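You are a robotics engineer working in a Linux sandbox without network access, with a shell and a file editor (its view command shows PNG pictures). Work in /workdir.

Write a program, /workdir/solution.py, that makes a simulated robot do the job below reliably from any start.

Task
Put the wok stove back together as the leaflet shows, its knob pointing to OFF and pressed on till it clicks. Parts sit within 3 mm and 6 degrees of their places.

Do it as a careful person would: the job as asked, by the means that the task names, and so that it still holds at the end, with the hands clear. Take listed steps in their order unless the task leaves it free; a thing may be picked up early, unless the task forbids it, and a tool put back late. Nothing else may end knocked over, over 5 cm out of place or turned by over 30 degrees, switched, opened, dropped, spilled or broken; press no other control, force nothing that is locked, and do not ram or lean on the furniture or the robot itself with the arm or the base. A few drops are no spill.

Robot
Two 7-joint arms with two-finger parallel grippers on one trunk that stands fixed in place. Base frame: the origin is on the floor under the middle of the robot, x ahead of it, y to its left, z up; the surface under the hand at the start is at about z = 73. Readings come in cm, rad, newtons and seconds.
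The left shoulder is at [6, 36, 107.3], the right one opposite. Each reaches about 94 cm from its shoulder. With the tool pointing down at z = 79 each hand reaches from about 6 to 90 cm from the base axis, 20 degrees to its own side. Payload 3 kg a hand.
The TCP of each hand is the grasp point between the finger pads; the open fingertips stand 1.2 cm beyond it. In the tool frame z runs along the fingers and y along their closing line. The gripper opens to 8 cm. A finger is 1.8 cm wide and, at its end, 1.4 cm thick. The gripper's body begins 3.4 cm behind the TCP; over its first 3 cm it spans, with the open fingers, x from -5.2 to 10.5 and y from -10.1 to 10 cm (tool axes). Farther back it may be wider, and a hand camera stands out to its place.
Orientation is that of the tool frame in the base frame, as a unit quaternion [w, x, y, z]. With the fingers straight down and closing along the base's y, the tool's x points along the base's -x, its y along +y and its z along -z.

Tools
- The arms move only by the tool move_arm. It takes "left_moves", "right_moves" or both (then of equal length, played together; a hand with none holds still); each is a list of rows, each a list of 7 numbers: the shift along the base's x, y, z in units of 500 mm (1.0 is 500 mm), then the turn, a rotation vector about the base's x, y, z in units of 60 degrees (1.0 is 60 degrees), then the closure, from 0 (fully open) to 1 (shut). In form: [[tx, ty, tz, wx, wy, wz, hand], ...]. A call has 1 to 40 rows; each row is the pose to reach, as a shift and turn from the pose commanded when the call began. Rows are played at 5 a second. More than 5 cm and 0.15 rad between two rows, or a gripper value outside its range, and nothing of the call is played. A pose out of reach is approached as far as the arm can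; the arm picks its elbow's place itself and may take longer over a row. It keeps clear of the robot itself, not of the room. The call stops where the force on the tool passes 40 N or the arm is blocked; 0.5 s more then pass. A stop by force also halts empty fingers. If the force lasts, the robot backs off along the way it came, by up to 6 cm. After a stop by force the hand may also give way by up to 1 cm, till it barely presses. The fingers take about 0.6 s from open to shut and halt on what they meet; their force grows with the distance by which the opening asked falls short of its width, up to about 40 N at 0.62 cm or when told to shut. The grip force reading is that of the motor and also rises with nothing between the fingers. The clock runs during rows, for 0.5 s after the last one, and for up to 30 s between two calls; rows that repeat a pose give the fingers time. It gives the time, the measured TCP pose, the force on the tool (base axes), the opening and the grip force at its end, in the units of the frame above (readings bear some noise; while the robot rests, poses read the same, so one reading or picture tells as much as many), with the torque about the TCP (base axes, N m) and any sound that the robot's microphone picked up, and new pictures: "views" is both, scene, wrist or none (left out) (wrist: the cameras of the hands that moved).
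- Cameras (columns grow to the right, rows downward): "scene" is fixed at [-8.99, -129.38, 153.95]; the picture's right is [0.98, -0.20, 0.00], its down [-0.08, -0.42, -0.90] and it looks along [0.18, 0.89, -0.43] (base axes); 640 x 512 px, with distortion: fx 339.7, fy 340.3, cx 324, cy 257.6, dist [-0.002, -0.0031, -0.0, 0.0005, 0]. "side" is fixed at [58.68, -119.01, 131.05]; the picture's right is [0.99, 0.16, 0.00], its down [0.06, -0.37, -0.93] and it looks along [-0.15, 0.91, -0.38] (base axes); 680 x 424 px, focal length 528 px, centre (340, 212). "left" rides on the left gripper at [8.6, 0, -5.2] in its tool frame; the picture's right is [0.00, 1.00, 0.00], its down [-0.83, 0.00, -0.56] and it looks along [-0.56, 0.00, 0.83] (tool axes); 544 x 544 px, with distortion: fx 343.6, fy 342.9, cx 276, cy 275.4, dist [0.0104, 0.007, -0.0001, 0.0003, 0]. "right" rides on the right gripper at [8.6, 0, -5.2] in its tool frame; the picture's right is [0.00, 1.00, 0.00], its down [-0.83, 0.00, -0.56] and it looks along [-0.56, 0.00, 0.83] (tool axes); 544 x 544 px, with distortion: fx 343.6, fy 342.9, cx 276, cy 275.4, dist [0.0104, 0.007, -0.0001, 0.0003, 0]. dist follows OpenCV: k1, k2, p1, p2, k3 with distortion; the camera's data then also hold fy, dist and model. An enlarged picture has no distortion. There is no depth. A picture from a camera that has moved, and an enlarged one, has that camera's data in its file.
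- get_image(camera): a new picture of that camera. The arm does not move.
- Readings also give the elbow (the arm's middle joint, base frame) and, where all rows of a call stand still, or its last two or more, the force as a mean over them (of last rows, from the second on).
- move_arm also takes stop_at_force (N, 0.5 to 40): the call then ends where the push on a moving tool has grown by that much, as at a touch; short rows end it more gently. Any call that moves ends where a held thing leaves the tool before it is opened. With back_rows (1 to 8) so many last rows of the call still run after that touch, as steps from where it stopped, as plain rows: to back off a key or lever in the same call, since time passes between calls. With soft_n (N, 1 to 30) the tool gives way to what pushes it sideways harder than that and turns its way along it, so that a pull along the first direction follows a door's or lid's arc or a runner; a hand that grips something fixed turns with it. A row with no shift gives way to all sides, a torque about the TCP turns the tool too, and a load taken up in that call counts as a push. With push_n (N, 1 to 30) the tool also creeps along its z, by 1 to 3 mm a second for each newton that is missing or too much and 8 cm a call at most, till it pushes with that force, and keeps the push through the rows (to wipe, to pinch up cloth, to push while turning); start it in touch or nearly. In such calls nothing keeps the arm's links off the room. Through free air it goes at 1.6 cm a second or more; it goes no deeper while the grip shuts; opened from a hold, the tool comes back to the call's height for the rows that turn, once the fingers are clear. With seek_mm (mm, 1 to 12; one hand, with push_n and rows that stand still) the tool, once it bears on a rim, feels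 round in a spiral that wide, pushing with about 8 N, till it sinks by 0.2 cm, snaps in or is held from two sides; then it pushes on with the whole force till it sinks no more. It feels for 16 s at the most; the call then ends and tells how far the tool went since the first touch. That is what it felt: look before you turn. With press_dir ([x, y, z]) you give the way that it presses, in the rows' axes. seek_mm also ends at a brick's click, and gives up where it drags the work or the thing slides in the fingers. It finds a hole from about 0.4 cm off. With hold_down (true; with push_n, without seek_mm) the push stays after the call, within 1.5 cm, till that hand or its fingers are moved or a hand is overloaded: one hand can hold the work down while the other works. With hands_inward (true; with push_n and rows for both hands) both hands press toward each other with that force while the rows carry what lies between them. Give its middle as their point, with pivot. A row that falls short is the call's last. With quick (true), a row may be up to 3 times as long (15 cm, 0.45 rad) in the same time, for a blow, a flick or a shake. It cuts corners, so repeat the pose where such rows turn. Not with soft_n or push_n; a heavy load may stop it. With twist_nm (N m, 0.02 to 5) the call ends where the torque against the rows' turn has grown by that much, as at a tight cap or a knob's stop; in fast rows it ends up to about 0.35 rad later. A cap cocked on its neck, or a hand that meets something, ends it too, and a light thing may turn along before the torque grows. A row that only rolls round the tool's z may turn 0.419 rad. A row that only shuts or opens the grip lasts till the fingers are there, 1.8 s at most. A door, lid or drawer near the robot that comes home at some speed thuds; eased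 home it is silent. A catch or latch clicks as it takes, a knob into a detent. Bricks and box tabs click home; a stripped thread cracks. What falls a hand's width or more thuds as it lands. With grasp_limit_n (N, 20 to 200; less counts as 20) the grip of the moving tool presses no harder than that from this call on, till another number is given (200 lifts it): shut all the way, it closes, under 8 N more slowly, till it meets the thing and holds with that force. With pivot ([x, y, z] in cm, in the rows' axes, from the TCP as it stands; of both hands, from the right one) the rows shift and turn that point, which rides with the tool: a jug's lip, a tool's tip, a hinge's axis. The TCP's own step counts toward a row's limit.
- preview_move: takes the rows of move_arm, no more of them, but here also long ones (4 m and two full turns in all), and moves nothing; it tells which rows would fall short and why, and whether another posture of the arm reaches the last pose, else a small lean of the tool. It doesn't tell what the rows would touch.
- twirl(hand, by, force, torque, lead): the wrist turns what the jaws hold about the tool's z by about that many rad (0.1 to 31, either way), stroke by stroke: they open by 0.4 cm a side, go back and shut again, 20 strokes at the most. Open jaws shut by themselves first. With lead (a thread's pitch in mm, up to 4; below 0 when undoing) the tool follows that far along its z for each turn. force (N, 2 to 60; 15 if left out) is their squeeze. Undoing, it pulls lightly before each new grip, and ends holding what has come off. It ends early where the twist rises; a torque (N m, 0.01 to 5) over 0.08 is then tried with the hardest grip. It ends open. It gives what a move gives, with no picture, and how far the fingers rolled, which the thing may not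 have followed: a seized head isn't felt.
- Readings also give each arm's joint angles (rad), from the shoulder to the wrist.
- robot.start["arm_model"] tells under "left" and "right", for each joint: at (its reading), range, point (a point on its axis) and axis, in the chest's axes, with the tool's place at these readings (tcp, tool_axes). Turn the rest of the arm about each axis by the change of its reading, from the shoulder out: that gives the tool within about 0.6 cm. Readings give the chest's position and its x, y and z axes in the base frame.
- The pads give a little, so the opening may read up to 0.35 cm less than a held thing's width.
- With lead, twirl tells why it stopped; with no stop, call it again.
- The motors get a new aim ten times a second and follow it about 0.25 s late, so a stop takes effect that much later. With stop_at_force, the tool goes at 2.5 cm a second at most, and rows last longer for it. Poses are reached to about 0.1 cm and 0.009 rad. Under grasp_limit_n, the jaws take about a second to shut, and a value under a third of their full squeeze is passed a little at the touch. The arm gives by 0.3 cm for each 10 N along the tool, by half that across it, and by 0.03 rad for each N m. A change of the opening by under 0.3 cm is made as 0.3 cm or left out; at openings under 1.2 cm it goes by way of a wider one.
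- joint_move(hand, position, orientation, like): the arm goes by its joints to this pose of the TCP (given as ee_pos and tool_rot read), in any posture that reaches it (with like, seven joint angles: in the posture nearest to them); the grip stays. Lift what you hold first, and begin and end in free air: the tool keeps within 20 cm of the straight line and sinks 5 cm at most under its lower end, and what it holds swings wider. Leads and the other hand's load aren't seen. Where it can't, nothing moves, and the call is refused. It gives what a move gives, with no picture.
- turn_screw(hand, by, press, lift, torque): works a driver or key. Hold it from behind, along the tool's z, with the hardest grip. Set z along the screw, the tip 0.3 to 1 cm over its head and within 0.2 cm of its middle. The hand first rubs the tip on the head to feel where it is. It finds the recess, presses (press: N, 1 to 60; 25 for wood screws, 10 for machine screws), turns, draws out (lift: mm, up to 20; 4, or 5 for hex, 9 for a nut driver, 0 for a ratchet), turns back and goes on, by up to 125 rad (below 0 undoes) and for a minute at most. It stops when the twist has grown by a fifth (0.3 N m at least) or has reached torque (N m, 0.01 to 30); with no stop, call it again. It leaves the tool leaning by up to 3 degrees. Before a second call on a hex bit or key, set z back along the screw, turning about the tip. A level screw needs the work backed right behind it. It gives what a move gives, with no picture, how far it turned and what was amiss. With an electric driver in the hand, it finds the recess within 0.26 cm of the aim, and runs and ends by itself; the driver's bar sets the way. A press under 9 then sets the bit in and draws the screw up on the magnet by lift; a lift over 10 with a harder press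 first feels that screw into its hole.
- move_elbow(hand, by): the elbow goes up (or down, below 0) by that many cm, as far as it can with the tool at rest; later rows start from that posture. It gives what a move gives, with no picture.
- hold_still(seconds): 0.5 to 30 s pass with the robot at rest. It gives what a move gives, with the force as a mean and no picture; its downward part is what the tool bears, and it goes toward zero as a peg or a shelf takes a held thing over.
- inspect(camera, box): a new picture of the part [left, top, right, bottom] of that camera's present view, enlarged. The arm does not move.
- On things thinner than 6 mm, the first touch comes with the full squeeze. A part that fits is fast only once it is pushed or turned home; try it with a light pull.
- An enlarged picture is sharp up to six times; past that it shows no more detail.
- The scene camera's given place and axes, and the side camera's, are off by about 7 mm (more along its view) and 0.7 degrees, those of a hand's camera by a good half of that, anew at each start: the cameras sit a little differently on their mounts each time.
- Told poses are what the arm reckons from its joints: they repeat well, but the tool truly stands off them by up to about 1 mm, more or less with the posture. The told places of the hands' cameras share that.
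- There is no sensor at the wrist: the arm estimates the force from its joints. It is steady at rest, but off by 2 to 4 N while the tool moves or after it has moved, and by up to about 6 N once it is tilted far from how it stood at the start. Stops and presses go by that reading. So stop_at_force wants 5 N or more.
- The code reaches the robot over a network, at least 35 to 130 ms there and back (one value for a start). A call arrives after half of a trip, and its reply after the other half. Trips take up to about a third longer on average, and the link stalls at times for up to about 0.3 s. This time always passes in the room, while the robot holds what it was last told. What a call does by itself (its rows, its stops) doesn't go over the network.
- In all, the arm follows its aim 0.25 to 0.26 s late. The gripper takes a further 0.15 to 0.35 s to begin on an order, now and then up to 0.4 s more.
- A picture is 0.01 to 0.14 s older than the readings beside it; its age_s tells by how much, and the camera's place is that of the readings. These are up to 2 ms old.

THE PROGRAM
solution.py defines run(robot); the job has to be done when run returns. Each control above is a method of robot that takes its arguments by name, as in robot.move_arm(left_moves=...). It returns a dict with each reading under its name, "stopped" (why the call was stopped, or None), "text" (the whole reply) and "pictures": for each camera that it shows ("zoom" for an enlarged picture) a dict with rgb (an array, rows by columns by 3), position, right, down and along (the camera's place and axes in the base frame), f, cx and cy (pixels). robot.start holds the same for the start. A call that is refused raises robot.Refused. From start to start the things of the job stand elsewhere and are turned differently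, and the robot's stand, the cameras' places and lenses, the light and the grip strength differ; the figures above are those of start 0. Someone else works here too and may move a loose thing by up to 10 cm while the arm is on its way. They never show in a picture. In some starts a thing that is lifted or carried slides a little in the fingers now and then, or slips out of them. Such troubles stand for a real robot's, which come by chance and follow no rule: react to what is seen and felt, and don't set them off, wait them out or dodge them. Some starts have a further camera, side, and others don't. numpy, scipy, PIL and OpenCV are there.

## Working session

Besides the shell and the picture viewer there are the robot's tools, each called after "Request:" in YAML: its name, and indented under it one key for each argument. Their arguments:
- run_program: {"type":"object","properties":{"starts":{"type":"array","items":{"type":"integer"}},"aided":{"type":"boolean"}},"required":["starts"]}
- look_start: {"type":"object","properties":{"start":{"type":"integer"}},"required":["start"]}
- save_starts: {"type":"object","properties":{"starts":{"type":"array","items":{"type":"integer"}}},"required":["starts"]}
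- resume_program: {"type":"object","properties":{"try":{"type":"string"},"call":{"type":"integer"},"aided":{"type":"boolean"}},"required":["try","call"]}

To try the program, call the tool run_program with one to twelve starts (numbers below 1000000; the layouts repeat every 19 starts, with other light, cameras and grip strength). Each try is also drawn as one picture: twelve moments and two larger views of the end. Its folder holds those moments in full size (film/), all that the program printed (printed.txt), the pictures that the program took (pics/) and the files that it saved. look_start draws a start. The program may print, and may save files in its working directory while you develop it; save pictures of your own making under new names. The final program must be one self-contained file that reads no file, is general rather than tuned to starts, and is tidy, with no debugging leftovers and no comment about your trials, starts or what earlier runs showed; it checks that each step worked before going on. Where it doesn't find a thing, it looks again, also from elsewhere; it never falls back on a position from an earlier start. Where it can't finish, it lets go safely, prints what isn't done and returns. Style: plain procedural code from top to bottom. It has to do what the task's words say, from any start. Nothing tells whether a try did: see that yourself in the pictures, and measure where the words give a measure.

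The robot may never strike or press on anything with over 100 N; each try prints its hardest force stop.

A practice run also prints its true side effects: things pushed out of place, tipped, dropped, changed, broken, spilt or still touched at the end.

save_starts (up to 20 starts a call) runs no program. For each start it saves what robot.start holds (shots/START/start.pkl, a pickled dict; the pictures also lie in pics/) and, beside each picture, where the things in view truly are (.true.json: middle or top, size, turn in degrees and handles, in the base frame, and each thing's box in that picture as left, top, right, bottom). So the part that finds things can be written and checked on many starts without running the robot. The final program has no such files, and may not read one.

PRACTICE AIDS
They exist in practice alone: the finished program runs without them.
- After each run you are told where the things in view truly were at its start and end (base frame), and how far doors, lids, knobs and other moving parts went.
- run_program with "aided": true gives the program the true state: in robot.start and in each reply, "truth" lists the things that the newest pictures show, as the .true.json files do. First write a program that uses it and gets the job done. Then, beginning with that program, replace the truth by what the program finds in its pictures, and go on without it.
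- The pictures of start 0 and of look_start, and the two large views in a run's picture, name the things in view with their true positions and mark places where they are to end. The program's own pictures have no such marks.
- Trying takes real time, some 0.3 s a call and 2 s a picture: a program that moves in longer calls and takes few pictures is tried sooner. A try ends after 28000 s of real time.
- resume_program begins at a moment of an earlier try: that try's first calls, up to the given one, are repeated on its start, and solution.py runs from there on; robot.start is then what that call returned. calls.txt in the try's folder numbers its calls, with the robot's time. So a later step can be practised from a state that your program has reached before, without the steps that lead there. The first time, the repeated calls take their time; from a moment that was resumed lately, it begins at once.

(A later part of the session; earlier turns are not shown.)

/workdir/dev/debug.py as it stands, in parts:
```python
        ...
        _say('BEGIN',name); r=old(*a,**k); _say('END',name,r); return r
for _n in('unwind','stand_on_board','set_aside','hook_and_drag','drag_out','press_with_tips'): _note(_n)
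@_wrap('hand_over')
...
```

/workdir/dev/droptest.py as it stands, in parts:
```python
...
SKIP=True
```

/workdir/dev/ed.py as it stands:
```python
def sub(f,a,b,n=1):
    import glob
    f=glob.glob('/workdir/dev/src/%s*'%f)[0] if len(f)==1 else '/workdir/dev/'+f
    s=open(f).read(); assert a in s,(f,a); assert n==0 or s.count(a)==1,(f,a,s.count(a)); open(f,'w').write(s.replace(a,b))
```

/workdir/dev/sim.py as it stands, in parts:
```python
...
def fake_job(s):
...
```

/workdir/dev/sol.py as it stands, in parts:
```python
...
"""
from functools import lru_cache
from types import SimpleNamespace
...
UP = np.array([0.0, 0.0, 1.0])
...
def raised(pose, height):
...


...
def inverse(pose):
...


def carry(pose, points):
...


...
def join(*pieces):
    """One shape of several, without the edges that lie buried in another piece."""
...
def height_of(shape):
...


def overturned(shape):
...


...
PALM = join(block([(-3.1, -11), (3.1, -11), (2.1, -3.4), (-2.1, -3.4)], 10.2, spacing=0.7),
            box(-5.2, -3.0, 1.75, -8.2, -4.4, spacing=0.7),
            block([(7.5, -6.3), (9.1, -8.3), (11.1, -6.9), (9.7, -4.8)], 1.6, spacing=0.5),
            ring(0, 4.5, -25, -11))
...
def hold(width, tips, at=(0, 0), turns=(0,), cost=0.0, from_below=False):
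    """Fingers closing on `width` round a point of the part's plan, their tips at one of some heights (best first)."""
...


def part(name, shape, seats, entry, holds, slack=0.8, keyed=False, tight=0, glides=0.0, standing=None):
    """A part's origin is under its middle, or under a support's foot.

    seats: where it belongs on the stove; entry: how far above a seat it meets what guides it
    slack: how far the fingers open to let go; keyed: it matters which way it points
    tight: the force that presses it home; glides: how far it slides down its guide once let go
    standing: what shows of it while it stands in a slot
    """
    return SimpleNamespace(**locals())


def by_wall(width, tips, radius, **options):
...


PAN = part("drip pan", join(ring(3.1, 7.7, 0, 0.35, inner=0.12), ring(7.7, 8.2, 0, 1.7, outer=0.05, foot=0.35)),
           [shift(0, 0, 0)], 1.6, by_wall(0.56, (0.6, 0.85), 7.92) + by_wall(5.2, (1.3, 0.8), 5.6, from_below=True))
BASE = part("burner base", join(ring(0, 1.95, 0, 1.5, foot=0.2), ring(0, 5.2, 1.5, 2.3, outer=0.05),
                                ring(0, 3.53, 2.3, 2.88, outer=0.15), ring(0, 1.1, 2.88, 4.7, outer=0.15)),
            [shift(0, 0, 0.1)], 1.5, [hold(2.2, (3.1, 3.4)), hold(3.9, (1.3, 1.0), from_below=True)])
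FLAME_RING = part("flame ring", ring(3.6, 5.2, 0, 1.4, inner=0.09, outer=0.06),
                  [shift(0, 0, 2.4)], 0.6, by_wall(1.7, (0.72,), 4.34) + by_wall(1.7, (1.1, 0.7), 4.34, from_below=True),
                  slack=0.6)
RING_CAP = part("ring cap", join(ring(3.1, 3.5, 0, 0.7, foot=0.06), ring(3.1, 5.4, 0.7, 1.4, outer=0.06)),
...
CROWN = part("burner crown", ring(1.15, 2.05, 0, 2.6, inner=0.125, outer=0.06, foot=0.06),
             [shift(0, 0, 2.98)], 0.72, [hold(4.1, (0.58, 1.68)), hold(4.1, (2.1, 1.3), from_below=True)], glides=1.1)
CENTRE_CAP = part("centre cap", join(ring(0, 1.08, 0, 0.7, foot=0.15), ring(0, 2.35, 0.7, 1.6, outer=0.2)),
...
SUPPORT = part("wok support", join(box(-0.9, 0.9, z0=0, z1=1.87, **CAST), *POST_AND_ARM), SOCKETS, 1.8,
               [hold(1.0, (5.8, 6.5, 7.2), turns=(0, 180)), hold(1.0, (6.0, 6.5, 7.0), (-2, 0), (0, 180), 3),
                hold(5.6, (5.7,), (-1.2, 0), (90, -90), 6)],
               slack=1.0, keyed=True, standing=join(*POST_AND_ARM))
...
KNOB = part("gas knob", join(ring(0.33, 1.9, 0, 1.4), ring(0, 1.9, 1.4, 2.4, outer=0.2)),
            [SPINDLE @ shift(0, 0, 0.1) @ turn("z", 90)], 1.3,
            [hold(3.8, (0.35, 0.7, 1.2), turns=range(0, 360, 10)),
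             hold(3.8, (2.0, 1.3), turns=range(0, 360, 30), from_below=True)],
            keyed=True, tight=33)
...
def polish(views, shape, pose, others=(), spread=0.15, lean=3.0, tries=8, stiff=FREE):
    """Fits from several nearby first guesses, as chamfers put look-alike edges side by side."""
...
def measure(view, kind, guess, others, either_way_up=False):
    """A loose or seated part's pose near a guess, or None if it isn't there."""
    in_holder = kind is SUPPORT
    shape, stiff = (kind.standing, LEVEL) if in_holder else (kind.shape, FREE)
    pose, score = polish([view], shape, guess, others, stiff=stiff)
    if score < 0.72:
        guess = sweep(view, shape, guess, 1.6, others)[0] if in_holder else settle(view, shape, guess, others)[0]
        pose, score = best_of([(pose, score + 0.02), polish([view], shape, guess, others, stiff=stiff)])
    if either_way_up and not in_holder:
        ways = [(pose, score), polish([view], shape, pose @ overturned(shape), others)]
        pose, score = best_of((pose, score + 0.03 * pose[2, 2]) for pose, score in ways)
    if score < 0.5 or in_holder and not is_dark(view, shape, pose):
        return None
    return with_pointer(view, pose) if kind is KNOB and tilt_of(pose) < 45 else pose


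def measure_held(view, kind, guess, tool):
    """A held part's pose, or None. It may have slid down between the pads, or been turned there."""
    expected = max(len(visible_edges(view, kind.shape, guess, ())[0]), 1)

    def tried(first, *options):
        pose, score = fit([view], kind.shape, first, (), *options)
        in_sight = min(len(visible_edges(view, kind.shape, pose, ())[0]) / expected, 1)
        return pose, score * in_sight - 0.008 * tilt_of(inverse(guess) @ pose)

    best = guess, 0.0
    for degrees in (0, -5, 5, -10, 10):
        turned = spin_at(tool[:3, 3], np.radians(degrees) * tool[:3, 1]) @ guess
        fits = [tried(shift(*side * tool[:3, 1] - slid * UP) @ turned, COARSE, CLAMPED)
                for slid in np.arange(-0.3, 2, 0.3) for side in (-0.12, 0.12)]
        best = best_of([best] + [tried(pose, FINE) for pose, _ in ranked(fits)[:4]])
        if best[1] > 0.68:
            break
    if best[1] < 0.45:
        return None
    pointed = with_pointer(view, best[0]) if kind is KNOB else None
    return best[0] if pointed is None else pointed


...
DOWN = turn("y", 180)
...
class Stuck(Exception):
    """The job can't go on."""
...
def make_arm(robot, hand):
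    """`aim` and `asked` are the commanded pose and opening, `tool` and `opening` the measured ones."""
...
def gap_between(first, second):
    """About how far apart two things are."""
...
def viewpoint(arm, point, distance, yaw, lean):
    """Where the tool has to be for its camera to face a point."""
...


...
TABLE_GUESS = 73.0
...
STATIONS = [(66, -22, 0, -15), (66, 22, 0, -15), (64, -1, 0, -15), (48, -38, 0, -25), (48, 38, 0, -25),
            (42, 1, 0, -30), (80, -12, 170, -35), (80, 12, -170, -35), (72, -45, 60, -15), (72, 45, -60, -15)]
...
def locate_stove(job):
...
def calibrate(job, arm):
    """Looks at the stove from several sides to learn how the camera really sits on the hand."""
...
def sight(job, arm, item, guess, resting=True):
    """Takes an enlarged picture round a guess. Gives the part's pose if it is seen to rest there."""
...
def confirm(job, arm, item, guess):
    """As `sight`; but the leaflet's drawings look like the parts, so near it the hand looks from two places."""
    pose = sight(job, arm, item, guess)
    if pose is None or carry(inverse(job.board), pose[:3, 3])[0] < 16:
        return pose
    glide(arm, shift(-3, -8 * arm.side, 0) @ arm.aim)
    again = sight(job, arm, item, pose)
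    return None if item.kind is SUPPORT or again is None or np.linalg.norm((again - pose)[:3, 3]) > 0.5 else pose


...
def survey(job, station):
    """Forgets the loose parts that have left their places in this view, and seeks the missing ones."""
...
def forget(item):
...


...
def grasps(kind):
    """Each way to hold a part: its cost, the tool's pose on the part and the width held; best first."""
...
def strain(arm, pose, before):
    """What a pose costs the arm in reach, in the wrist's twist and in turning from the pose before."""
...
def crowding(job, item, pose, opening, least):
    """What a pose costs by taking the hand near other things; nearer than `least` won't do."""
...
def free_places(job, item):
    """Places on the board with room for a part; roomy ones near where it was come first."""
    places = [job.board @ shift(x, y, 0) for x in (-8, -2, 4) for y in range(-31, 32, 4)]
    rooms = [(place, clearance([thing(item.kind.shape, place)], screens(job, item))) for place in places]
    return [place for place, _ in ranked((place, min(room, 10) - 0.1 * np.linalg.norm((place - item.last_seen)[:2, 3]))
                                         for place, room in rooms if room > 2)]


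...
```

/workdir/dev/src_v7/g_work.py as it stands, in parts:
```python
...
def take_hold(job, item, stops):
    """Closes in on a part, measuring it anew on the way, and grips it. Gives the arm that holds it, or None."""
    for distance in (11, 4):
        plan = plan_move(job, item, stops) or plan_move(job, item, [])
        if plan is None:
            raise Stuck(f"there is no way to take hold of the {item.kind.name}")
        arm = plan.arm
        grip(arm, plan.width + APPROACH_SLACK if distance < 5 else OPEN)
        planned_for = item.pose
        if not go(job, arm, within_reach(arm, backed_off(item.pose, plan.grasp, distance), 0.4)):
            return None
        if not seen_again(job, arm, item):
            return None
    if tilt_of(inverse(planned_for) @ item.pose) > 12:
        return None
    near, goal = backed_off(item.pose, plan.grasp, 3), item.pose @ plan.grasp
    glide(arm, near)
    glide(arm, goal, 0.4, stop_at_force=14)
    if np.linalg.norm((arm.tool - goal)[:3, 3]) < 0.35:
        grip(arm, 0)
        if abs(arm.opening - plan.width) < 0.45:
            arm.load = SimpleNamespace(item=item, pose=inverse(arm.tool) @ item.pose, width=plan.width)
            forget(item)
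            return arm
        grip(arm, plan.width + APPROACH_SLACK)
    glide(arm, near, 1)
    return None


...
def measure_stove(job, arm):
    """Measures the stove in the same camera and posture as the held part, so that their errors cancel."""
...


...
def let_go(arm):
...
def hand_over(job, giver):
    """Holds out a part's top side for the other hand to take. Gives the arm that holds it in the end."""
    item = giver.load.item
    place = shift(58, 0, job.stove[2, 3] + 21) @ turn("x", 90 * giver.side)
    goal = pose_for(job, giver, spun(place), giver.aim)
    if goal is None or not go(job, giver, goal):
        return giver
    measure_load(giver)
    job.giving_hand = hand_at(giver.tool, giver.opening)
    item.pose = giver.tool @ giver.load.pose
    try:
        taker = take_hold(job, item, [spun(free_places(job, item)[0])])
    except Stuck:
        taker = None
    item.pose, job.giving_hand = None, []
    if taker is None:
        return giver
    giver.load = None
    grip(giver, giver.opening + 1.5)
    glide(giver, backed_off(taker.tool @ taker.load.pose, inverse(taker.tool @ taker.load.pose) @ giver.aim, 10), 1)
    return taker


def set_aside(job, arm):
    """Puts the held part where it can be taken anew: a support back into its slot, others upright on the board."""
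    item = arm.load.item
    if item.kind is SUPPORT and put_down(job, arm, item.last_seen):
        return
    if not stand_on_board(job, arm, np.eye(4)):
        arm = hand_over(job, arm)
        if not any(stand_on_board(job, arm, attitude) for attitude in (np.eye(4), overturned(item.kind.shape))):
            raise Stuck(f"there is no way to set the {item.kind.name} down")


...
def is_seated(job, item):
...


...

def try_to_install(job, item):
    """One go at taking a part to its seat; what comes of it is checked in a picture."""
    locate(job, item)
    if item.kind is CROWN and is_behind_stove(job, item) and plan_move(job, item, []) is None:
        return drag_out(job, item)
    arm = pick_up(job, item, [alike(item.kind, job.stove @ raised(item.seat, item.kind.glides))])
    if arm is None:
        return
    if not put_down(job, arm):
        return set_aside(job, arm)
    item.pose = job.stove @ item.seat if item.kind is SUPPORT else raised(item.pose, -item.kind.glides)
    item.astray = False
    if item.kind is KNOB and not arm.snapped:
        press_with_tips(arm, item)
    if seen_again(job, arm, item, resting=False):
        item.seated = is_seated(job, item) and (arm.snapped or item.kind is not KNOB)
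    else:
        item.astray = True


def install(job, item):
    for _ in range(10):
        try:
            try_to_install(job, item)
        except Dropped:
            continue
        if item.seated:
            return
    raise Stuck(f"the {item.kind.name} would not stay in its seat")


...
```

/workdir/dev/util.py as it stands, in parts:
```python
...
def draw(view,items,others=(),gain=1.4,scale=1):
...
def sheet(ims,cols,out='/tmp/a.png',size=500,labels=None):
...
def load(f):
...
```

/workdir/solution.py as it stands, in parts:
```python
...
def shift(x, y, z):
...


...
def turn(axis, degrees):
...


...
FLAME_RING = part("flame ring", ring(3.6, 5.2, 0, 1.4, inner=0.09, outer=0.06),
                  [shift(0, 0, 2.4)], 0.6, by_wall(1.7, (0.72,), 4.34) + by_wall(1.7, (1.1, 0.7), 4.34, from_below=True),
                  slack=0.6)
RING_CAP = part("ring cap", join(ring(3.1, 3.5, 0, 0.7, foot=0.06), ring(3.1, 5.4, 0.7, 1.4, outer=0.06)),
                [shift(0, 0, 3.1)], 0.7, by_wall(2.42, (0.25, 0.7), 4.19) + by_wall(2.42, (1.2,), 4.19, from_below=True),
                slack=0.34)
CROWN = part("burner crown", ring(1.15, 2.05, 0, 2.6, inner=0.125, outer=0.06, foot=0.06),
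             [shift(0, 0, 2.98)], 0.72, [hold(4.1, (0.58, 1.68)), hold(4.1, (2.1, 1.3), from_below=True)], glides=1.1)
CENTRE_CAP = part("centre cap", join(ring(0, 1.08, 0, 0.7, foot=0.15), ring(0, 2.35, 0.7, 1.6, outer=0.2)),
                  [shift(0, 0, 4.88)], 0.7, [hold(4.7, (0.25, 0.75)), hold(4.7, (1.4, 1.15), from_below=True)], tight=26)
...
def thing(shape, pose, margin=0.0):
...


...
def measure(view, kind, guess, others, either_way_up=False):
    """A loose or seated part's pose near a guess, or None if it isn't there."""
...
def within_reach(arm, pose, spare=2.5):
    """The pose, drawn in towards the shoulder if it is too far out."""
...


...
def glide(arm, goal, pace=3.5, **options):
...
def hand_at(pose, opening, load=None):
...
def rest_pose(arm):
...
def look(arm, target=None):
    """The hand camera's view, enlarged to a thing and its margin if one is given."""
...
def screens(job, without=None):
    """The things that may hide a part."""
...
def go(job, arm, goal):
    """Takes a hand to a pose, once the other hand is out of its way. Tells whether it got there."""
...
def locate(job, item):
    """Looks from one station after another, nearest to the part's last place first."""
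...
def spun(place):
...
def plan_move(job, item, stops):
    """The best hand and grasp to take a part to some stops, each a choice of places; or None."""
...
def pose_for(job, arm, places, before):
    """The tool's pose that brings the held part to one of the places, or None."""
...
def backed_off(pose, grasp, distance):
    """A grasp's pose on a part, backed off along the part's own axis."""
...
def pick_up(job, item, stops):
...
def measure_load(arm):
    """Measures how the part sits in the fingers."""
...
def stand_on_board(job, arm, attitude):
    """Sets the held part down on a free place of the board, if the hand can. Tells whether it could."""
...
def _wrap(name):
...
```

```bash
cd /workdir; cat dev/build.py; cat > dev/under.py <<'E'
@_wrap('install')
def _(old,job,item):
    if item.kind not in (FLAME_RING,CROWN,CENTRE_CAP,RING_CAP): return
    locate(job,item)
    giver=pick_up(job,item,[])
    if giver is None: return
    place = shift(58, 0, job.stove[2, 3] + 21) @ turn("x", -90 * giver.side)
    goal = pose_for(job, giver, spun(place), giver.aim)
    go(job,giver,goal); measure_load(giver)
    job.giving_hand = hand_at(giver.tool, giver.opening)
    item.pose = giver.tool @ giver.load.pose
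    plan=plan_move(job,item,[]); arm=plan.arm
    for d in (11,4):
        go(job, arm, within_reach(arm, backed_off(item.pose, plan.grasp, d), 0.4))
        view=look(arm,thing(item.kind.shape,item.pose,2.0)); measure(view,item.kind,item.pose,screens(job,item),True)
    glide(arm,backed_off(item.pose,plan.grasp,14))
    item.pose,job.giving_hand=None,[]
    go(job,arm,rest_pose(arm))
    stand_on_board(job,giver,np.eye(4))
E
python3 dev/build.py debug under; tail -5 solution.py
```

```text
import sys,glob
src=''.join(open(f).read() for f in sorted(glob.glob('/workdir/dev/src/*.py')))
open('/workdir/dev/sol.py','w').write(src)
for a in sys.argv[1:]: src+='\n\n'+open('/workdir/dev/%s.py'%a).read()
open('/workdir/solution.py','w').write(src)
        view=look(arm,thing(item.kind.shape,item.pose,2.0)); measure(view,item.kind,item.pose,screens(job,item),True)
    glide(arm,backed_off(item.pose,plan.grasp,14))
    item.pose,job.giving_hand=None,[]
    go(job,arm,rest_pose(arm))
    stand_on_board(job,giver,np.eye(4))
```

Request:
run_program:
  starts: [83]

```text
start 83: the program ran to its end; ended at 157 s after 88 calls; force stops 0; side effects: st flame is still touched; picture: runs/037_start83/film.png
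truly, at the start (base frame, cm): drip pan middle [81.6, 40.1, 75.0], turned 118.0 degrees; burner base middle [82.8, -17.5, 76.5], turned -90.0 degrees; flame ring middle [82.8, -30.5, 74.9], turned -90.0 degrees; ring cap middle [68.8, -30.5, 74.9], turned -90.0 degrees; burner crown middle [71.3, -17.5, 75.5], turned -90.0 degrees; centre cap middle [50.1, -16.6, 73.8], turned -161.0 degrees; wok support middle [63.6, 39.0, 78.8], turned 0.0 degrees; wok support middle [63.6, 33.5, 78.8], turned 0.0 degrees; wok support middle [63.6, 28.0, 78.8], turned 0.0 degrees; wok support middle [63.6, 22.5, 78.8], turned 0.0 degrees; gas knob middle [56.3, -26.0, 75.4], turned 23.0 degrees; wok stove middle [72.9, 3.0, 78.6], turned -90.0 degrees; blue draining board middle [72.3, 3.0, 74.5], turned -90.0 degrees; stove leaflet middle [99.3, -27.0, 86.3], turned -90.0 degrees
truly, at the end (base frame, cm): drip pan middle [81.6, 40.1, 75.0], turned 118.0 degrees; burner base middle [82.8, -17.5, 76.5], turned -90.0 degrees; flame ring middle [40.0, -37.7, 106.7], turned -90.0 degrees; ring cap middle [68.8, -30.5, 74.9], turned -90.0 degrees; burner crown middle [71.3, -17.5, 75.5], turned -90.0 degrees; centre cap middle [50.1, -16.6, 73.8], turned -161.0 degrees; wok support middle [63.6, 39.0, 78.8], turned 0.0 degrees; wok support middle [63.6, 33.5, 78.8], turned 0.0 degrees; wok support middle [63.6, 28.0, 78.8], turned 0.0 degrees; wok support middle [63.6, 22.5, 78.8], turned 0.0 degrees; gas knob middle [56.3, -26.0, 75.4], turned 23.0 degrees
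Not done: there is no way to take hold of the ring cap
```

```bash
cd /workdir; tail -22 runs/037_start83/log.txt | cut -c1-200; ls runs/037_start83
```

```text
[59 104s] calibrated left [74.15  2.93 81.2 ] t0.0 h-0.1 [-0.17 -0.18  0.38]
[59 104s] survey (66, 22, 0, -15)
[63 109s]   measure drip pan [0.66, 0.67] OK [81.74 40.03 74.18] t0.4 h-0.2 moved [ 0.2   0.03 -0.01] 0.4deg
[64 109s]   measure wok support [0.75] OK [64.85 22.4  74.2 ] t0.0 h0.7 moved [-0.08  0.11 -0.  ] 0.0deg
[65 109s]   measure wok support [0.48, 0.48] OK [64.84 33.43 74.2 ] t0.0 h-0.6 moved [ 0.26  0.06 -0.  ] 0.0deg
[66 109s]   measure wok support [0.53, 0.53] OK [64.86 38.91 74.2 ] t0.0 h0.3 moved [-0.07 -0.06 -0.  ] 0.0deg
[67 109s]   measure wok support [0.65, 0.65] OK [64.85 27.91 74.2 ] t0.0 h0.3 moved [-0.07 -0.19 -0.  ] 0.0deg
[67 109s] missing []
[67 109s] plan flame ring right w1.7 cost 0.0 yaw -0 lean 0 [ 0.   -4.34  1.92] reach 3.0 (0.0s)
[71 123s]   measure flame ring [0.75] OK [ 82.81 -30.49  74.27] t0.3 h0.0 moved [-0.09  0.02  0.11] 0.2deg
[71 123s] plan flame ring right w1.7 cost 0.0 yaw 0 lean 0 [-0.   -4.34  1.92] reach 3.0 (0.0s)
[74 127s]   measure flame ring [0.75] OK [ 82.8  -30.51  74.24] t0.1 h-0.0 moved [-0.01 -0.02 -0.04] 0.1deg
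[78 134s] PICKED flame ring 1.65
[80 138s]   measure flame ring [0.73] OK [ 57.99  -0.17 102.07] t90.2 h-0.4 moved [ 0.04 -0.12 -0.17] 0.4deg
[80 138s] plan flame ring left w1.7 cost 4.0 yaw -0 lean 180 [ 0.    4.34 -0.1 ] reach 25.9 (0.2s)
[82 142s]   measure flame ring [0.74, 0.73] OK [ 58.    -0.27 102.13] t90.3 h-0.0 moved [ 0.01 -0.1   0.06] 0.4deg
[84 145s]   measure flame ring [0.69, 0.69, 0.74] OK [ 57.99  -1.56 102.14] t89.9 h-0.1 moved [-0.   -1.39  0.07] 179.7deg
[86 151s] BEGIN stand_on_board
[86 151s] END stand_on_board False
[86 151s] plan ring cap None
[86 151s] plan ring cap None
[88 157s] cpu 22
calls.txt
d029_drip_pan.jpg
d030_drip_pan.jpg
d031_burner_base.jpg
d032_flame_ring.jpg
d033_ring_cap.jpg
d034_burner_crown.jpg
d035_centre_cap.jpg
d036_gas_knob.jpg
d063_drip_pan.jpg
d064_wok_support.jpg
d065_wok_support.jpg
d066_wok_support.jpg
d067_wok_support.jpg
d071_flame_ring.jpg
d074_flame_ring.jpg
d080_flame_ring.jpg
d082_flame_ring.jpg
d084_flame_ring.jpg
film
film.png
log.txt
pics
printed.txt
solution.py
v029_drip_pan.pkl
v030_drip_pan.pkl
v031_burner_base.pkl
v032_flame_ring.pkl
v033_ring_cap.pkl
v034_burner_crown.pkl
v035_centre_cap.pkl
v036_gas_knob.pkl
v063_drip_pan.pkl
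v064_wok_support.pkl
v065_wok_support.pkl
v066_wok_support.pkl
v067_wok_support.pkl
v071_flame_ring.pkl
v074_flame_ring.pkl
v080_flame_ring.pkl
v082_flame_ring.pkl
v084_flame_ring.pkl
```

```bash
cd /workdir/dev; export OMP_NUM_THREADS=1; python3 - <<'E'
from util import *
ims=[draw(load('/workdir/runs/037_start83/v%03d_flame_ring.pkl'%n).view,[]) for n in(74,80,82,84)]
sheet(ims,2,size=800)
E
```

```text
(no output)
```

View /tmp/a.png

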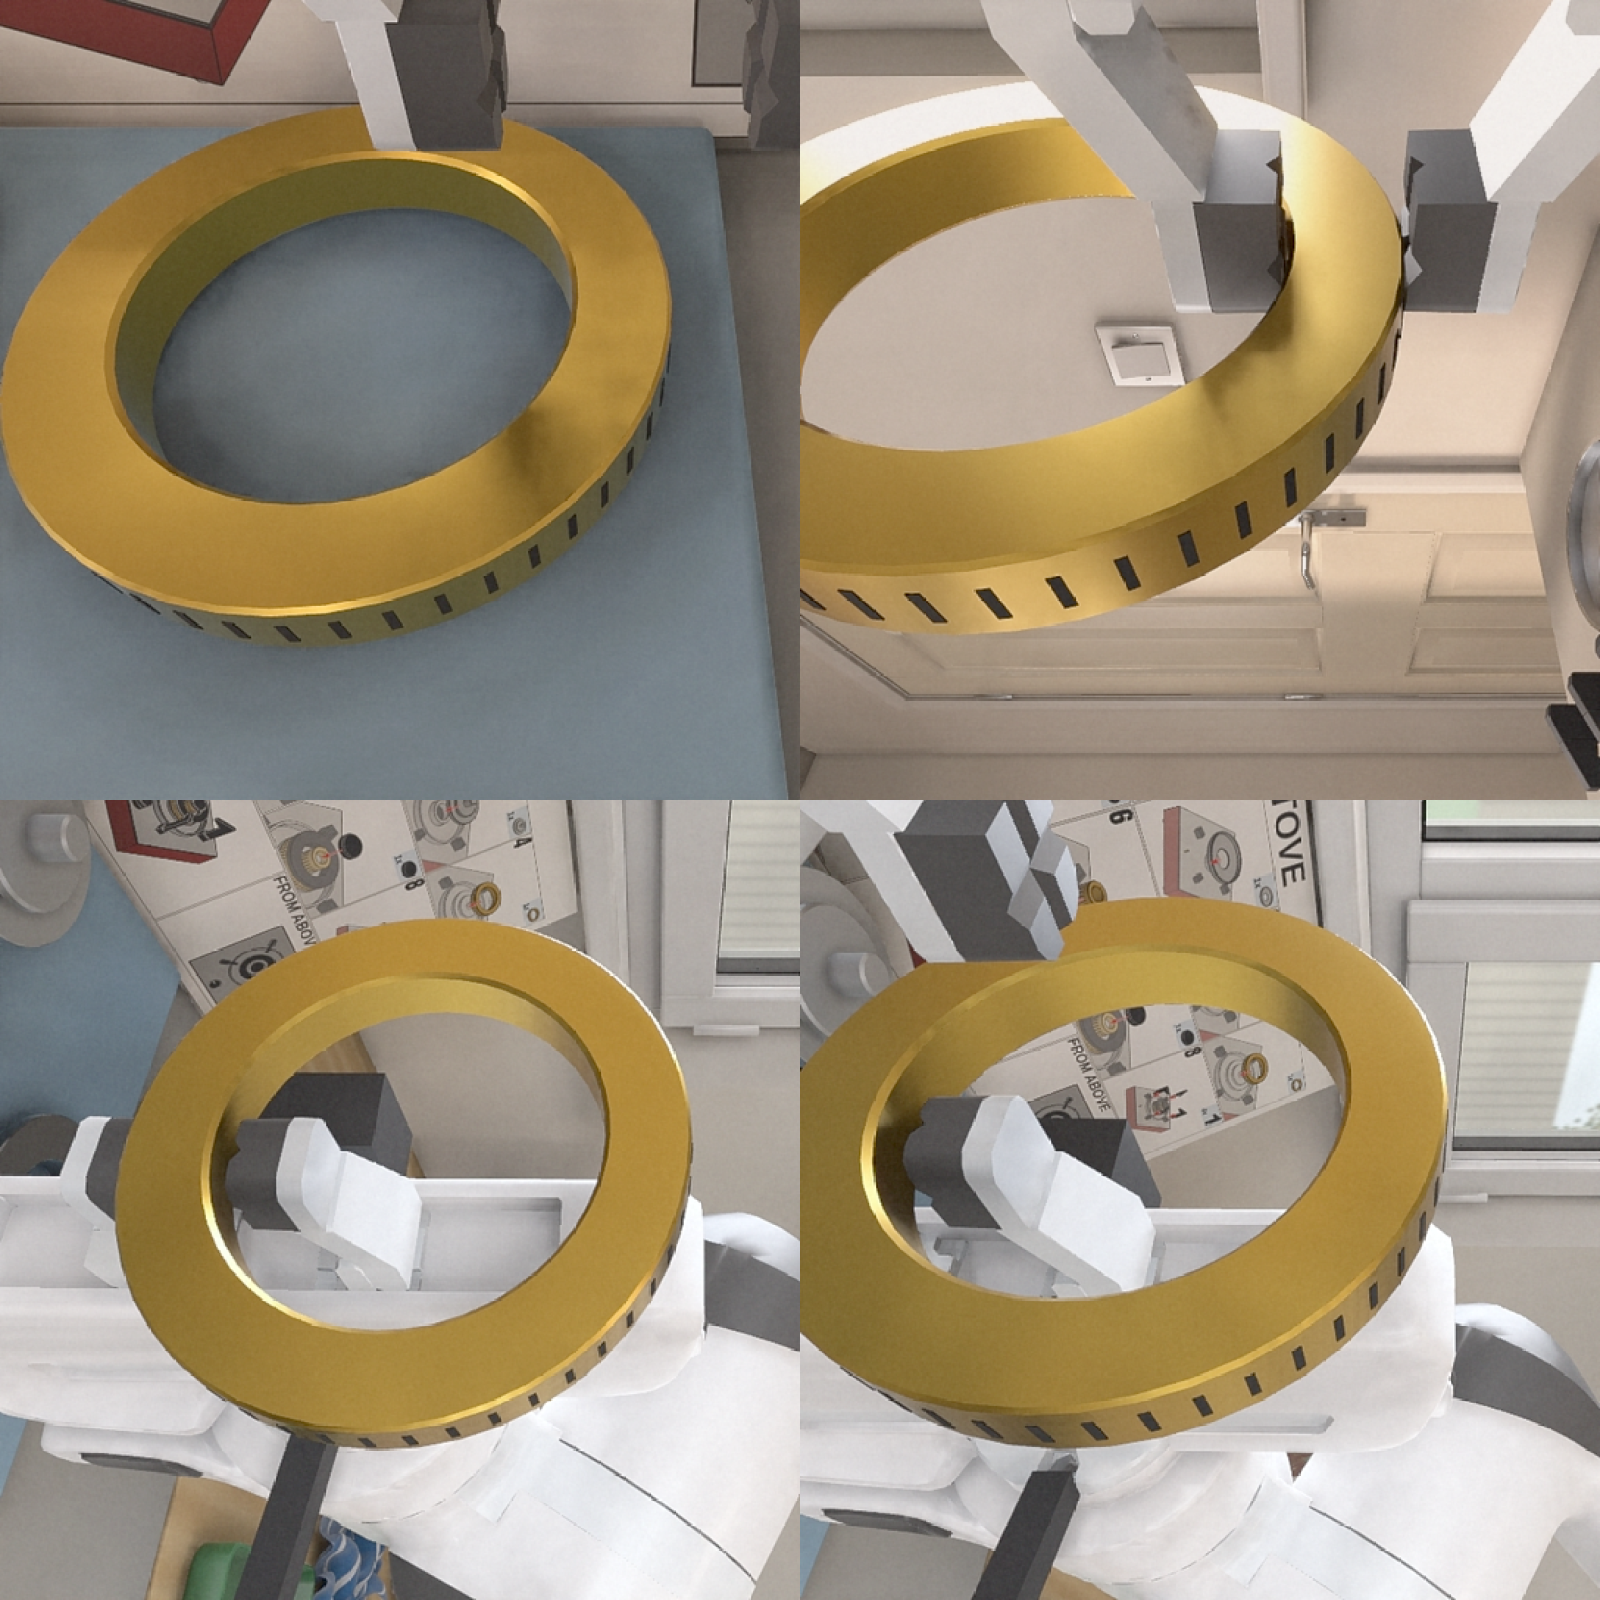

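```bash
cd /workdir/dev; cat ed.py
python3 - <<'E'
from ed import sub
sub('a','''def part(name, shape, seats, entry, holds, slack=0.8, keyed=False, tight=0, glides=0.0, standing=None):''',
'''def part(name, shape, seats, entry, holds, slack=0.8, keyed=False, tight=0, glides=0.0, reversible=False, standing=None):''')
sub('a','''    standing: what shows of it while it stands in a slot''','''    reversible: its two faces are alike; standing: what shows of it while it stands in a slot''')
sub('a','''by_wall(1.7, (0.72,), 4.34) + by_wall(1.7, (1.1, 0.7), 4.34, from_below=True),
                  slack=0.6)''','''by_wall(1.7, (0.72,), 4.34), slack=0.6, reversible=True)''')
sub('a','''[hold(4.1, (0.58, 1.68)), hold(4.1, (2.1, 1.3), from_below=True)], glides=1.1)''',
'''[hold(4.1, (0.58, 1.68)), hold(4.1, (2.0, 1.3), from_below=True)],
             glides=1.1, reversible=True)''')
sub('c','''    if either_way_up and not in_holder:
''','''    if kind.reversible and pose[2, 2] < -0.3:
        pose, score = polish([view], shape, pose @ overturned(shape), others)
    if either_way_up and not (in_holder or kind.reversible):
''')
sub('c','np.arange(-0.3, 2, 0.3)','np.arange(-0.3, 2.6, 0.3)')
sub('e','''    """As `sight`; but the leaflet's drawings look like the parts, so near it the hand looks from two places."""
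    pose = sight(job, arm, item, guess)
    if pose is None or carry(inverse(job.board), pose[:3, 3])[0] < 16:
        return pose
''','''    """As `sight`, but from two places for a part that has gone astray or that may be a drawing on the leaflet."""
    pose = sight(job, arm, item, guess)
    if pose is None or carry(inverse(job.board), pose[:3, 3])[0] < 16 and (item.kind is SUPPORT or not item.astray):
        return pose
''')
sub('e','''    return None if item.kind is SUPPORT or again is None or np.linalg.norm((again - pose)[:3, 3]) > 0.5 else pose
''','''    if item.kind is SUPPORT or again is None:
        return None
    middle = UP * height_of(item.kind.shape) / 2
    agree = np.linalg.norm(carry(again - pose, middle)) < 0.5 and abs(again[:3, 2] @ pose[:3, 2]) > 0.99
    return again if agree else None
''')
sub('f','''for x in (-8, -2, 4) for y in range(-31, 32, 4)]''','''for x in range(-11, 11, 3) for y in range(-34, 35, 4)]''')
sub('f','if room > 2)]','if room > 0.7)]')
sub('g','''        if plan is None:
            raise Stuck(f"there is no way to take hold of the {item.kind.name}")
''','''        if plan is None:
            forget(item)
            return None
''')
sub('g','''        if abs(arm.opening - plan.width) < 0.45:
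''','''        if abs(arm.opening - plan.width) < 0.45:
            if item.kind.reversible and plan.grasp[2, 2] > 0:
                item.pose = item.pose @ overturned(item.kind.shape)
''')
sub('g','''    try:
        taker = take_hold(job, item, [spun(free_places(job, item)[0])])
    except Stuck:
        taker = None
''','''    taker = take_hold(job, item, [spun(place) for place in free_places(job, item)[:1]])
''')
sub('g','''giver.aim, 10), 1)
''','''giver.aim, 10), 1)
    measure_load(taker)
''')
sub('g','''def try_to_install(job, item):''','''def check_rings(job):
    """The rings sit on shallow steps only; the upper one has to be put on anew unless it is seen in its seat."""
    arm = job.arms[0]
    for item in [item for item in job.items if item.seated and item.kind in (FLAME_RING, RING_CAP)][-1:]:
        seat = job.stove @ item.seat
        for yaw, lean in (0, -25), (-35, -25), (35, -15):
            go(job, arm, viewpoint(arm, seat[:3, 3], 24, yaw, lean))
            measure_stove(job, arm)
            item.pose = sight(job, arm, item, job.stove @ item.seat, resting=False)
            if item.pose is not None and is_seated(job, item):
                return
        item.seated, item.astray, item.last_seen = False, True, seat


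def try_to_install(job, item):''')
sub('g','''        return set_aside(job, arm)
    item.pose =''','''        set_aside(job, arm)
        return check_rings(job)
    item.pose =''')
s=open('src/g_work.py').read()
s=s[:s.index('def install(job, item):')]+'''def assemble(job):
    while not all(item.seated for item in job.items):
        item = next(item for item in job.items if not item.seated)
        if item.tries == 12:
            raise Stuck(f"the {item.kind.name} could not be brought into its seat")
        item.tries += 1
        with suppress(Dropped):
            try_to_install(job, item)
        if item.seated and item.kind in (CENTRE_CAP, KNOB):
            check_rings(job)


def stand_clear(job):
    """Lowers whatever is still held till it rests, lets go of it and takes both hands away."""
    for arm in job.arms:
        if arm.load:
            with suppress(Dropped):
                glide(arm, raised(arm.aim, -40), 0.3, stop_at_force=8)
                let_go(arm)
    for arm in job.arms:
        go(job, arm, rest_pose(arm))


def run(robot):
    items = [SimpleNamespace(kind=kind, seat=seat, pose=None, last_seen=shift(66, 0, TABLE_GUESS),
                             seated=False, astray=False, tries=0)
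             for kind in LEAFLET_ORDER for seat in kind.seats]
    job = SimpleNamespace(arms=[make_arm(robot, hand) for hand in ("right", "left")],
                          stove=None, board=None, holders=[], giving_hand=[], items=items)
    try:
        locate_stove(job)
        for arm, station in zip(job.arms, STATIONS):
            calibrate(job, arm)
            survey(job, station)
        assemble(job)
    except (Stuck, robot.Refused) as trouble:
        print(f"Not done: {trouble}. Still to go on:", ", ".join(item.kind.name for item in items if not item.seated))
    stand_clear(job)
'''
open('src/g_work.py','w').write(s)
sub('a','from functools import','from contextlib import suppress\nfrom functools import')
for f,old,new in(('droptest.py','''@_wrap('install')
def _(old,job,item):
    if item.kind is not SUPPORT or not SKIP: return old(job,item)''','''@_wrap('assemble')
def _(old,job):
    if SKIP: job.spare=[i for i in job.items if i.kind is SUPPORT]; [setattr(i,'seated',True) or setattr(i,'seat',inverse(job.stove)@(i.pose if i.pose is not None else shift(0,0,0))) for i in job.spare]
    old(job)'''),('debug.py',"for _n in('unwind',","for _n in('check_rings','unwind',")):
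    s=open(f).read(); assert old in s; open(f,'w').write(s.replace(old,new))
s=open('under.py').read().replace("@_wrap('install')\ndef _(old,job,item):\n    if item.kind not in (FLAME_RING,CROWN,CENTRE_CAP,RING_CAP): return","@_wrap('try_to_install')\ndef _(old,job,item):\n    if item.kind not in (CROWN,CENTRE_CAP,RING_CAP) or item.tries>1: item.seated=True; item.seat=inverse(job.stove)@item.pose; return")
s+="\ncheck_rings=lambda job: None\n"
open('under.py','w').write(s)
E
cd ..; python3 dev/build.py debug under
```

```text
def sub(f,a,b,n=1):
    import glob
    f=glob.glob('/workdir/dev/src/%s*'%f)[0] if len(f)==1 else '/workdir/dev/'+f
    s=open(f).read(); assert a in s,(f,a); assert n==0 or s.count(a)==1,(f,a,s.count(a)); open(f,'w').write(s.replace(a,b))
```

Request:
run_program:
  starts: [83]

```text
start 83: the program crashed; ended at 138 s after 80 calls; force stops 0; side effects: st ring cap is still touched; picture: runs/038_start83/film.png
truly, at the start (base frame, cm): drip pan middle [81.6, 40.1, 75.0], turned 118.0 degrees; burner base middle [82.8, -17.5, 76.5], turned -90.0 degrees; flame ring middle [82.8, -30.5, 74.9], turned -90.0 degrees; ring cap middle [68.8, -30.5, 74.9], turned -90.0 degrees; burner crown middle [71.3, -17.5, 75.5], turned -90.0 degrees; centre cap middle [50.1, -16.6, 73.8], turned -161.0 degrees; wok support middle [63.6, 39.0, 78.8], turned 0.0 degrees; wok support middle [63.6, 33.5, 78.8], turned 0.0 degrees; wok support middle [63.6, 28.0, 78.8], turned 0.0 degrees; wok support middle [63.6, 22.5, 78.8], turned 0.0 degrees; gas knob middle [56.3, -26.0, 75.4], turned 23.0 degrees; wok stove middle [72.9, 3.0, 78.6], turned -90.0 degrees; blue draining board middle [72.3, 3.0, 74.5], turned -90.0 degrees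; stove leaflet middle [99.3, -27.0, 86.3], turned -90.0 degrees
truly, at the end (base frame, cm): drip pan middle [81.6, 40.1, 75.0], turned 118.0 degrees; burner base middle [82.8, -17.5, 76.5], turned -90.0 degrees; flame ring middle [82.8, -30.5, 74.9], turned -90.0 degrees; ring cap middle [58.0, -0.7, 102.2], turned -171.0 degrees; burner crown middle [71.3, -17.5, 75.5], turned -90.0 degrees; centre cap middle [50.1, -16.6, 73.8], turned -161.0 degrees; wok support middle [63.6, 39.0, 78.8], turned 0.0 degrees; wok support middle [63.6, 33.5, 78.8], turned 0.0 degrees; wok support middle [63.6, 28.0, 78.8], turned 0.0 degrees; wok support middle [63.6, 22.5, 78.8], turned 0.0 degrees; gas knob middle [56.3, -26.0, 75.4], turned 23.0 degrees; wok stove middle [72.9, 3.0, 78.6], turned -90.0 degrees; blue draining board middle [72.3, 3.0, 74.5], turned -90.0 degrees
Traceback (most recent call last):
  File "solution.py", line 1481, in <lambda>
    globals()[name]=lambda *a,**k: f(old,*a,**k)
                                   ~^^^^^^^^^^^^
  File "solution.py", line 1496, in _
    def _(old,robot): t=time.process_time(); old(_Robot(robot)); _say('cpu',round(time.process_time()-t))
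                                             ~~~^^^^^^^^^^^^^^^
  File "solution.py", line 1453, in run
    assemble(job)
    ~~~~~~~~^^^^^
  File "solution.py", line 1426, in assemble
    try_to_install(job, item)
    ~~~~~~~~~~~~~~^^^^^^^^^^^
  File "solution.py", line 1481, in <lambda>
    globals()[name]=lambda *a,**k: f(old,*a,**k)
                                   ~^^^^^^^^^^^^
  File "solution.py", line 1587, in _
    plan=plan_move(job,item,[]); arm=plan.arm
                                     ^^^^^^^^
AttributeError: 'NoneType' object has no attribute 'arm'
```

```bash
cd /workdir; tail -8 runs/038_start83/log.txt | cut -c1-200; cat dev/sim.py; cat dev/t26.py
```

```text
[67 109s] missing []
[67 109s] plan ring cap right w2.4 cost 0.0 yaw -0 lean 0 [ 0.   -4.19  1.45] reach 16.8 (0.1s)
[71 123s]   measure ring cap [0.81] OK [ 68.84 -30.46  74.24] t0.2 h-0.0 moved [-0.03  0.05  0.07] 0.1deg
[71 123s] plan ring cap right w2.4 cost 0.0 yaw -0 lean 0 [-0.    4.19  1.45] reach 16.1 (0.1s)
[74 127s]   measure ring cap [0.8] OK [ 68.84 -30.49  74.24] t0.2 h0.5 moved [ 0.   -0.04  0.  ] 0.3deg
[78 134s] PICKED ring cap 2.38
[80 138s]   measure ring cap [0.74] OK [ 57.97  -0.24 102.04] t89.9 h-0.2 moved [-0.01 -0.16 -0.18] 0.1deg
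[80 138s] plan ring cap None
from util import *
KINDS={k.name:k for k in LEAFLET_ORDER}
def truth(s): return json.load(open('/workdir/shots/%d/pics/000_scene.true.json'%(s%19)))['things']
class R: pass
def fake_job(s):
    r=R(); r.start=pickle.load(open('/workdir/shots/%d/start.pkl'%s,'rb'))
    T=truth(s); st=[t for t in T if t['name']=='wok stove'][0]
    stove=shift(st['centre'][0]+1.2,st['centre'][1],81.2)
    items=[]; holders=[]
    for kind in LEAFLET_ORDER:
        ts=[t for t in T if t['name']==kind.name]
        for seat,t in zip(kind.seats,ts):
            c=np.array(t['centre']); h=kind.shape.edges[:,0,2].max()
            P=shift(c[0]+(1.2 if kind is SUPPORT else 0),c[1],c[2]-h/2)
            if t['tilt']>2:
                b=board_under(stove); d=c-b[:3,3]
                ax=np.array([0,np.sign(d[0]),0]) if abs(d[0])-17>abs(d[1])-40 else np.array([-np.sign(d[1]),0,0])
                P=spin_at(c,np.radians(t['tilt'])*ax)@P
            if kind is KNOB: P=P@turn('z',t['yaw']+180)
            if kind is SUPPORT: holders.append(P)
            items.append(SimpleNamespace(kind=kind,seat=seat,pose=P,seated=False,astray=False,last_seen=P))
    return SimpleNamespace(arms=[make_arm(r,h) for h in('right','left')],stove=stove,board=board_under(stove),holders=holders,giving_hand=[],items=items)
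if __name__=='__main__':
    for s in range(19):
        print(s,' | '.join('%s %s%s'%(t['name'].replace('wok ','').replace('burner ','')[:6],','.join('%.0f'%v for v in t['centre'][:2]),' t%d'%t['tilt'] if t['tilt'] else '') for t in truth(s) if 'leaf' not in t['name'] and 'tray' not in t['name'] and 'board' not in t['name']))
from sim import *
for s in map(int,sys.argv[1:]):
  for dy in (0,-5,5) if s==5 else (0,):
    job=fake_job(s); job.stove=shift(0,dy,0)@job.stove
    for it in job.items[:6]: it.seated=True
    sup=sorted(job.items[6:10],key=lambda i:i.pose[1,3])
    for it,P in zip(job.items[6:10],[i.pose for i in sup]): it.pose=P
    for it in job.items[6:]:
        r=plan_move(job,it,[[job.stove@it.seat]])
        if r is None: print(s,dy,it.kind.name,None)
        else:
            P=job.stove@it.seat@r.grasp
            print(s,dy,it.kind.name,r.arm.hand,'w',r.width,'cost %.1f yaw %.0f twist %.0f/%.0f lean %.0f reach %.1f'%(r.cost,yaw_of(r.arm,P),yaw_of(r.arm,P)-easiest_yaw(r.arm,P),twist_of(r.arm,P),180-tilt_of(r.grasp),spare_reach(r.arm,P)),r.grasp[:3,3])
        it.seated=True
```

```bash
cd /workdir/dev; export OMP_NUM_THREADS=1; cat > t29.py <<'E'
from sim import *
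for kind in (PAN,BASE,RING_CAP,CROWN,CENTRE_CAP,KNOB):
  for gi in (0,1):
    out=[]
    for way in kind.holds:
      if not way.from_below: continue
      for tips in way.tips:
       for lean in (0,30,-30):
        job=fake_job(83%19); giver=job.arms[gi]; item=next(i for i in job.items if i.kind is kind)
        rd=1.2*np.cos(np.radians(lean))+.9*abs(np.sin(np.radians(lean)))
        G=shift(*way.at,tips)@turn('y',180)@shift(0,0,rd)@turn('y',-lean)@DOWN
        if gap_between(thing(PALM,G),thing(kind.shape,np.eye(4)))<.4: out.append('-'); continue
        giver.load=SimpleNamespace(item=item,pose=inverse(G),width=way.width); item.pose=None
        place=shift(58,0,job.stove[2,3]+21)@turn('x',90*giver.side)
        goal=pose_for(job,giver,spun(place),giver.aim)
        if goal is None: out.append('nogoal'); continue
        job.giving_hand=hand_at(goal,way.width); item.pose=goal@giver.load.pose
        r=plan_move(job,item,[spun(p) for p in free_places(job,item)[:1]])
        out.append('None' if r is None else '%.0f%s'%(r.cost,'B' if r.grasp[2,2]>0 else ''))
    print(kind.name,giver.hand,out)
E
python3 t29.py
```

```text
drip pan right ['4', '4', '4', '4', '4', '4', '4', '4', '4', '4', '4', '4']
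drip pan left ['None', 'None', 'None', 'None', 'None', 'None', 'None', 'None', 'None', 'None', 'None', 'None']
burner base right ['None', 'None', 'None', 'None', 'None', 'None']
burner base left ['5', '5', '5', '5', '5', '5']
ring cap right ['None', 'None', 'None', 'None', 'None', 'None']
ring cap left ['None', '5', '4', '4', '4', '4']
burner crown right ['11', '13', '14', '11', '11', '12']
burner crown left ['5', '7', '4', '5', '5', '4']
centre cap right ['9', '9', '8', '9', '9', '8']
centre cap left ['5', '5', '4', '5', '5', '4']
gas knob right ['7', '10', '9', '7', '10', '8']
gas knob left ['5', '6', '5', '5', '6', '4']
```

```bash
cd /workdir/dev; export OMP_NUM_THREADS=1; sed -i 's/r=plan_move(job,item,\[spun(p) for p in free_places(job,item)\[:1\]\])/r=plan_move(job,item,[])/' t29.py; python3 t29.py; python3 - <<'E'
from sim import *
job=fake_job(83%19); giver,taker=job.arms; item=job.items[3]; kind=item.kind
G=shift(0,4.19,1.45)@DOWN
giver.load=SimpleNamespace(item=item,pose=inverse(G),width=2.42); item.pose=None
goal=pose_for(job,giver,spun(shift(58,0,job.stove[2,3]+21)@turn('x',-90*giver.side)),giver.aim)
job.giving_hand=hand_at(goal,2.38); item.pose=goal@giver.load.pose
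for w in [w for w in grasps(kind) if w.pose[2,2]>0][:3]:
    print(w.cost,gap_between(thing(PALM,w.pose),thing(kind.shape,np.eye(4))))
    for p in spun(item.pose)[::2]:
        P=p@w.pose; print('  %.1f'%strain(taker,P,taker.aim),['%.2f'%gap_between(a,b) for a in hand_at(P,3.7) for b in job.giving_hand],'%.1f'%crowding(job,item,P,3.7,.12))
E
```

```text
drip pan right ['4', '4', '4', '4', '4', '4', '4', '4', '4', '4', '4', '4']
drip pan left ['4', '4', '4', '4', '4', '4', '4', '4', '4', '4', '4', '4']
burner base right ['4', '4', '4', '4', '4', '4']
burner base left ['4', '4', '4', '4', '4', '4']
ring cap right ['4', '4', '4', 'None', '5', '4']
ring cap left ['None', '5', '4', '4', '4', '4']
burner crown right ['5', '6', '4', '5', '5', '4']
burner crown left ['5', '6', '4', '5', '5', '4']
centre cap right ['5', '5', '4', '5', '5', '4']
centre cap left ['5', '5', '4', '5', '5', '4']
gas knob right ['5', '6', '5', '5', '6', '4']
gas knob left ['5', '6', '5', '5', '6', '4']
0.0 3.3999999999991894
  inf ['7.75', '3.40', '3.40', '2.02'] inf
  inf ['7.75', '3.40', '3.40', '1.62'] inf
  inf ['6.87', '3.40', '3.40', '0.88'] inf
  inf ['6.61', '3.40', '3.40', '0.64'] inf
  inf ['6.76', '3.40', '3.40', '-0.02'] inf
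  4.5 ['7.75', '3.40', '3.40', '-0.56'] inf
  4.0 ['7.75', '3.40', '3.40', '-0.65'] inf
  4.2 ['7.75', '3.40', '3.40', '-0.63'] inf
  5.8 ['6.68', '3.40', '3.40', '-0.02'] inf
  inf ['6.71', '3.40', '3.40', '0.64'] inf
  inf ['6.53', '3.40', '3.40', '0.88'] inf
  inf ['7.75', '3.40', '3.40', '1.40'] inf
0.0 3.3999999999991894
  inf ['7.75', '3.40', '3.40', '-0.65'] inf
  inf ['7.75', '3.40', '3.40', '-0.63'] inf
  inf ['6.42', '3.40', '3.40', '-0.02'] inf
  inf ['6.61', '3.40', '3.40', '0.64'] inf
  5.7 ['6.76', '3.40', '3.40', '0.88'] inf
  4.2 ['7.75', '3.40', '3.40', '1.40'] inf
  4.0 ['7.75', '3.40', '3.40', '2.02'] inf
  4.2 ['7.75', '3.40', '3.40', '1.62'] inf
  5.7 ['7.75', '3.40', '3.40', '0.88'] inf
  inf ['7.75', '3.40', '3.40', '0.64'] inf
  inf ['7.75', '3.40', '3.40', '-0.02'] inf
  inf ['7.75', '3.40', '3.40', '-0.56'] inf
2.0 2.938605602178507
  inf ['7.45', '3.12', '3.10', '2.05'] inf
  inf ['7.03', '3.12', '2.96', '1.62'] inf
  inf ['6.76', '3.12', '2.96', '0.88'] inf
  inf ['6.77', '3.80', '3.09', '0.47'] inf
  inf ['6.78', '3.12', '3.06', '-0.12'] inf
  5.5 ['7.01', '3.12', '3.02', '-0.56'] inf
  4.1 ['7.45', '3.12', '3.10', '-0.65'] inf
  3.8 ['6.51', '2.83', '2.90', '-0.63'] inf
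  3.7 ['6.58', '2.75', '3.01', '0.07'] inf
  5.3 ['6.55', '3.01', '2.98', '0.62'] inf
  inf ['6.33', '2.72', '2.97', '0.95'] inf
  inf ['6.58', '2.85', '2.97', '1.40'] inf
```

```bash
cd /workdir/dev; export OMP_NUM_THREADS=1; python3 - <<'E'
from ed import sub
sub('f','''    hand = hand_at(pose, opening) + hand_at(raised(pose, 2.5), opening)[1:]
''','''    on_the_way = pose @ shift(0, 0, -2.5) if job.giving_hand else raised(pose, 2.5)
    hand = hand_at(pose, opening) + hand_at(on_the_way, opening)[1:]
''')
E
cd ..; python3 dev/build.py debug under; cd dev; python3 t29.py | grep ring
```

```text
ring cap right ['4', '4', '4', '4', '4', '4']
ring cap left ['4', '4', '4', '4', '4', '4']
```

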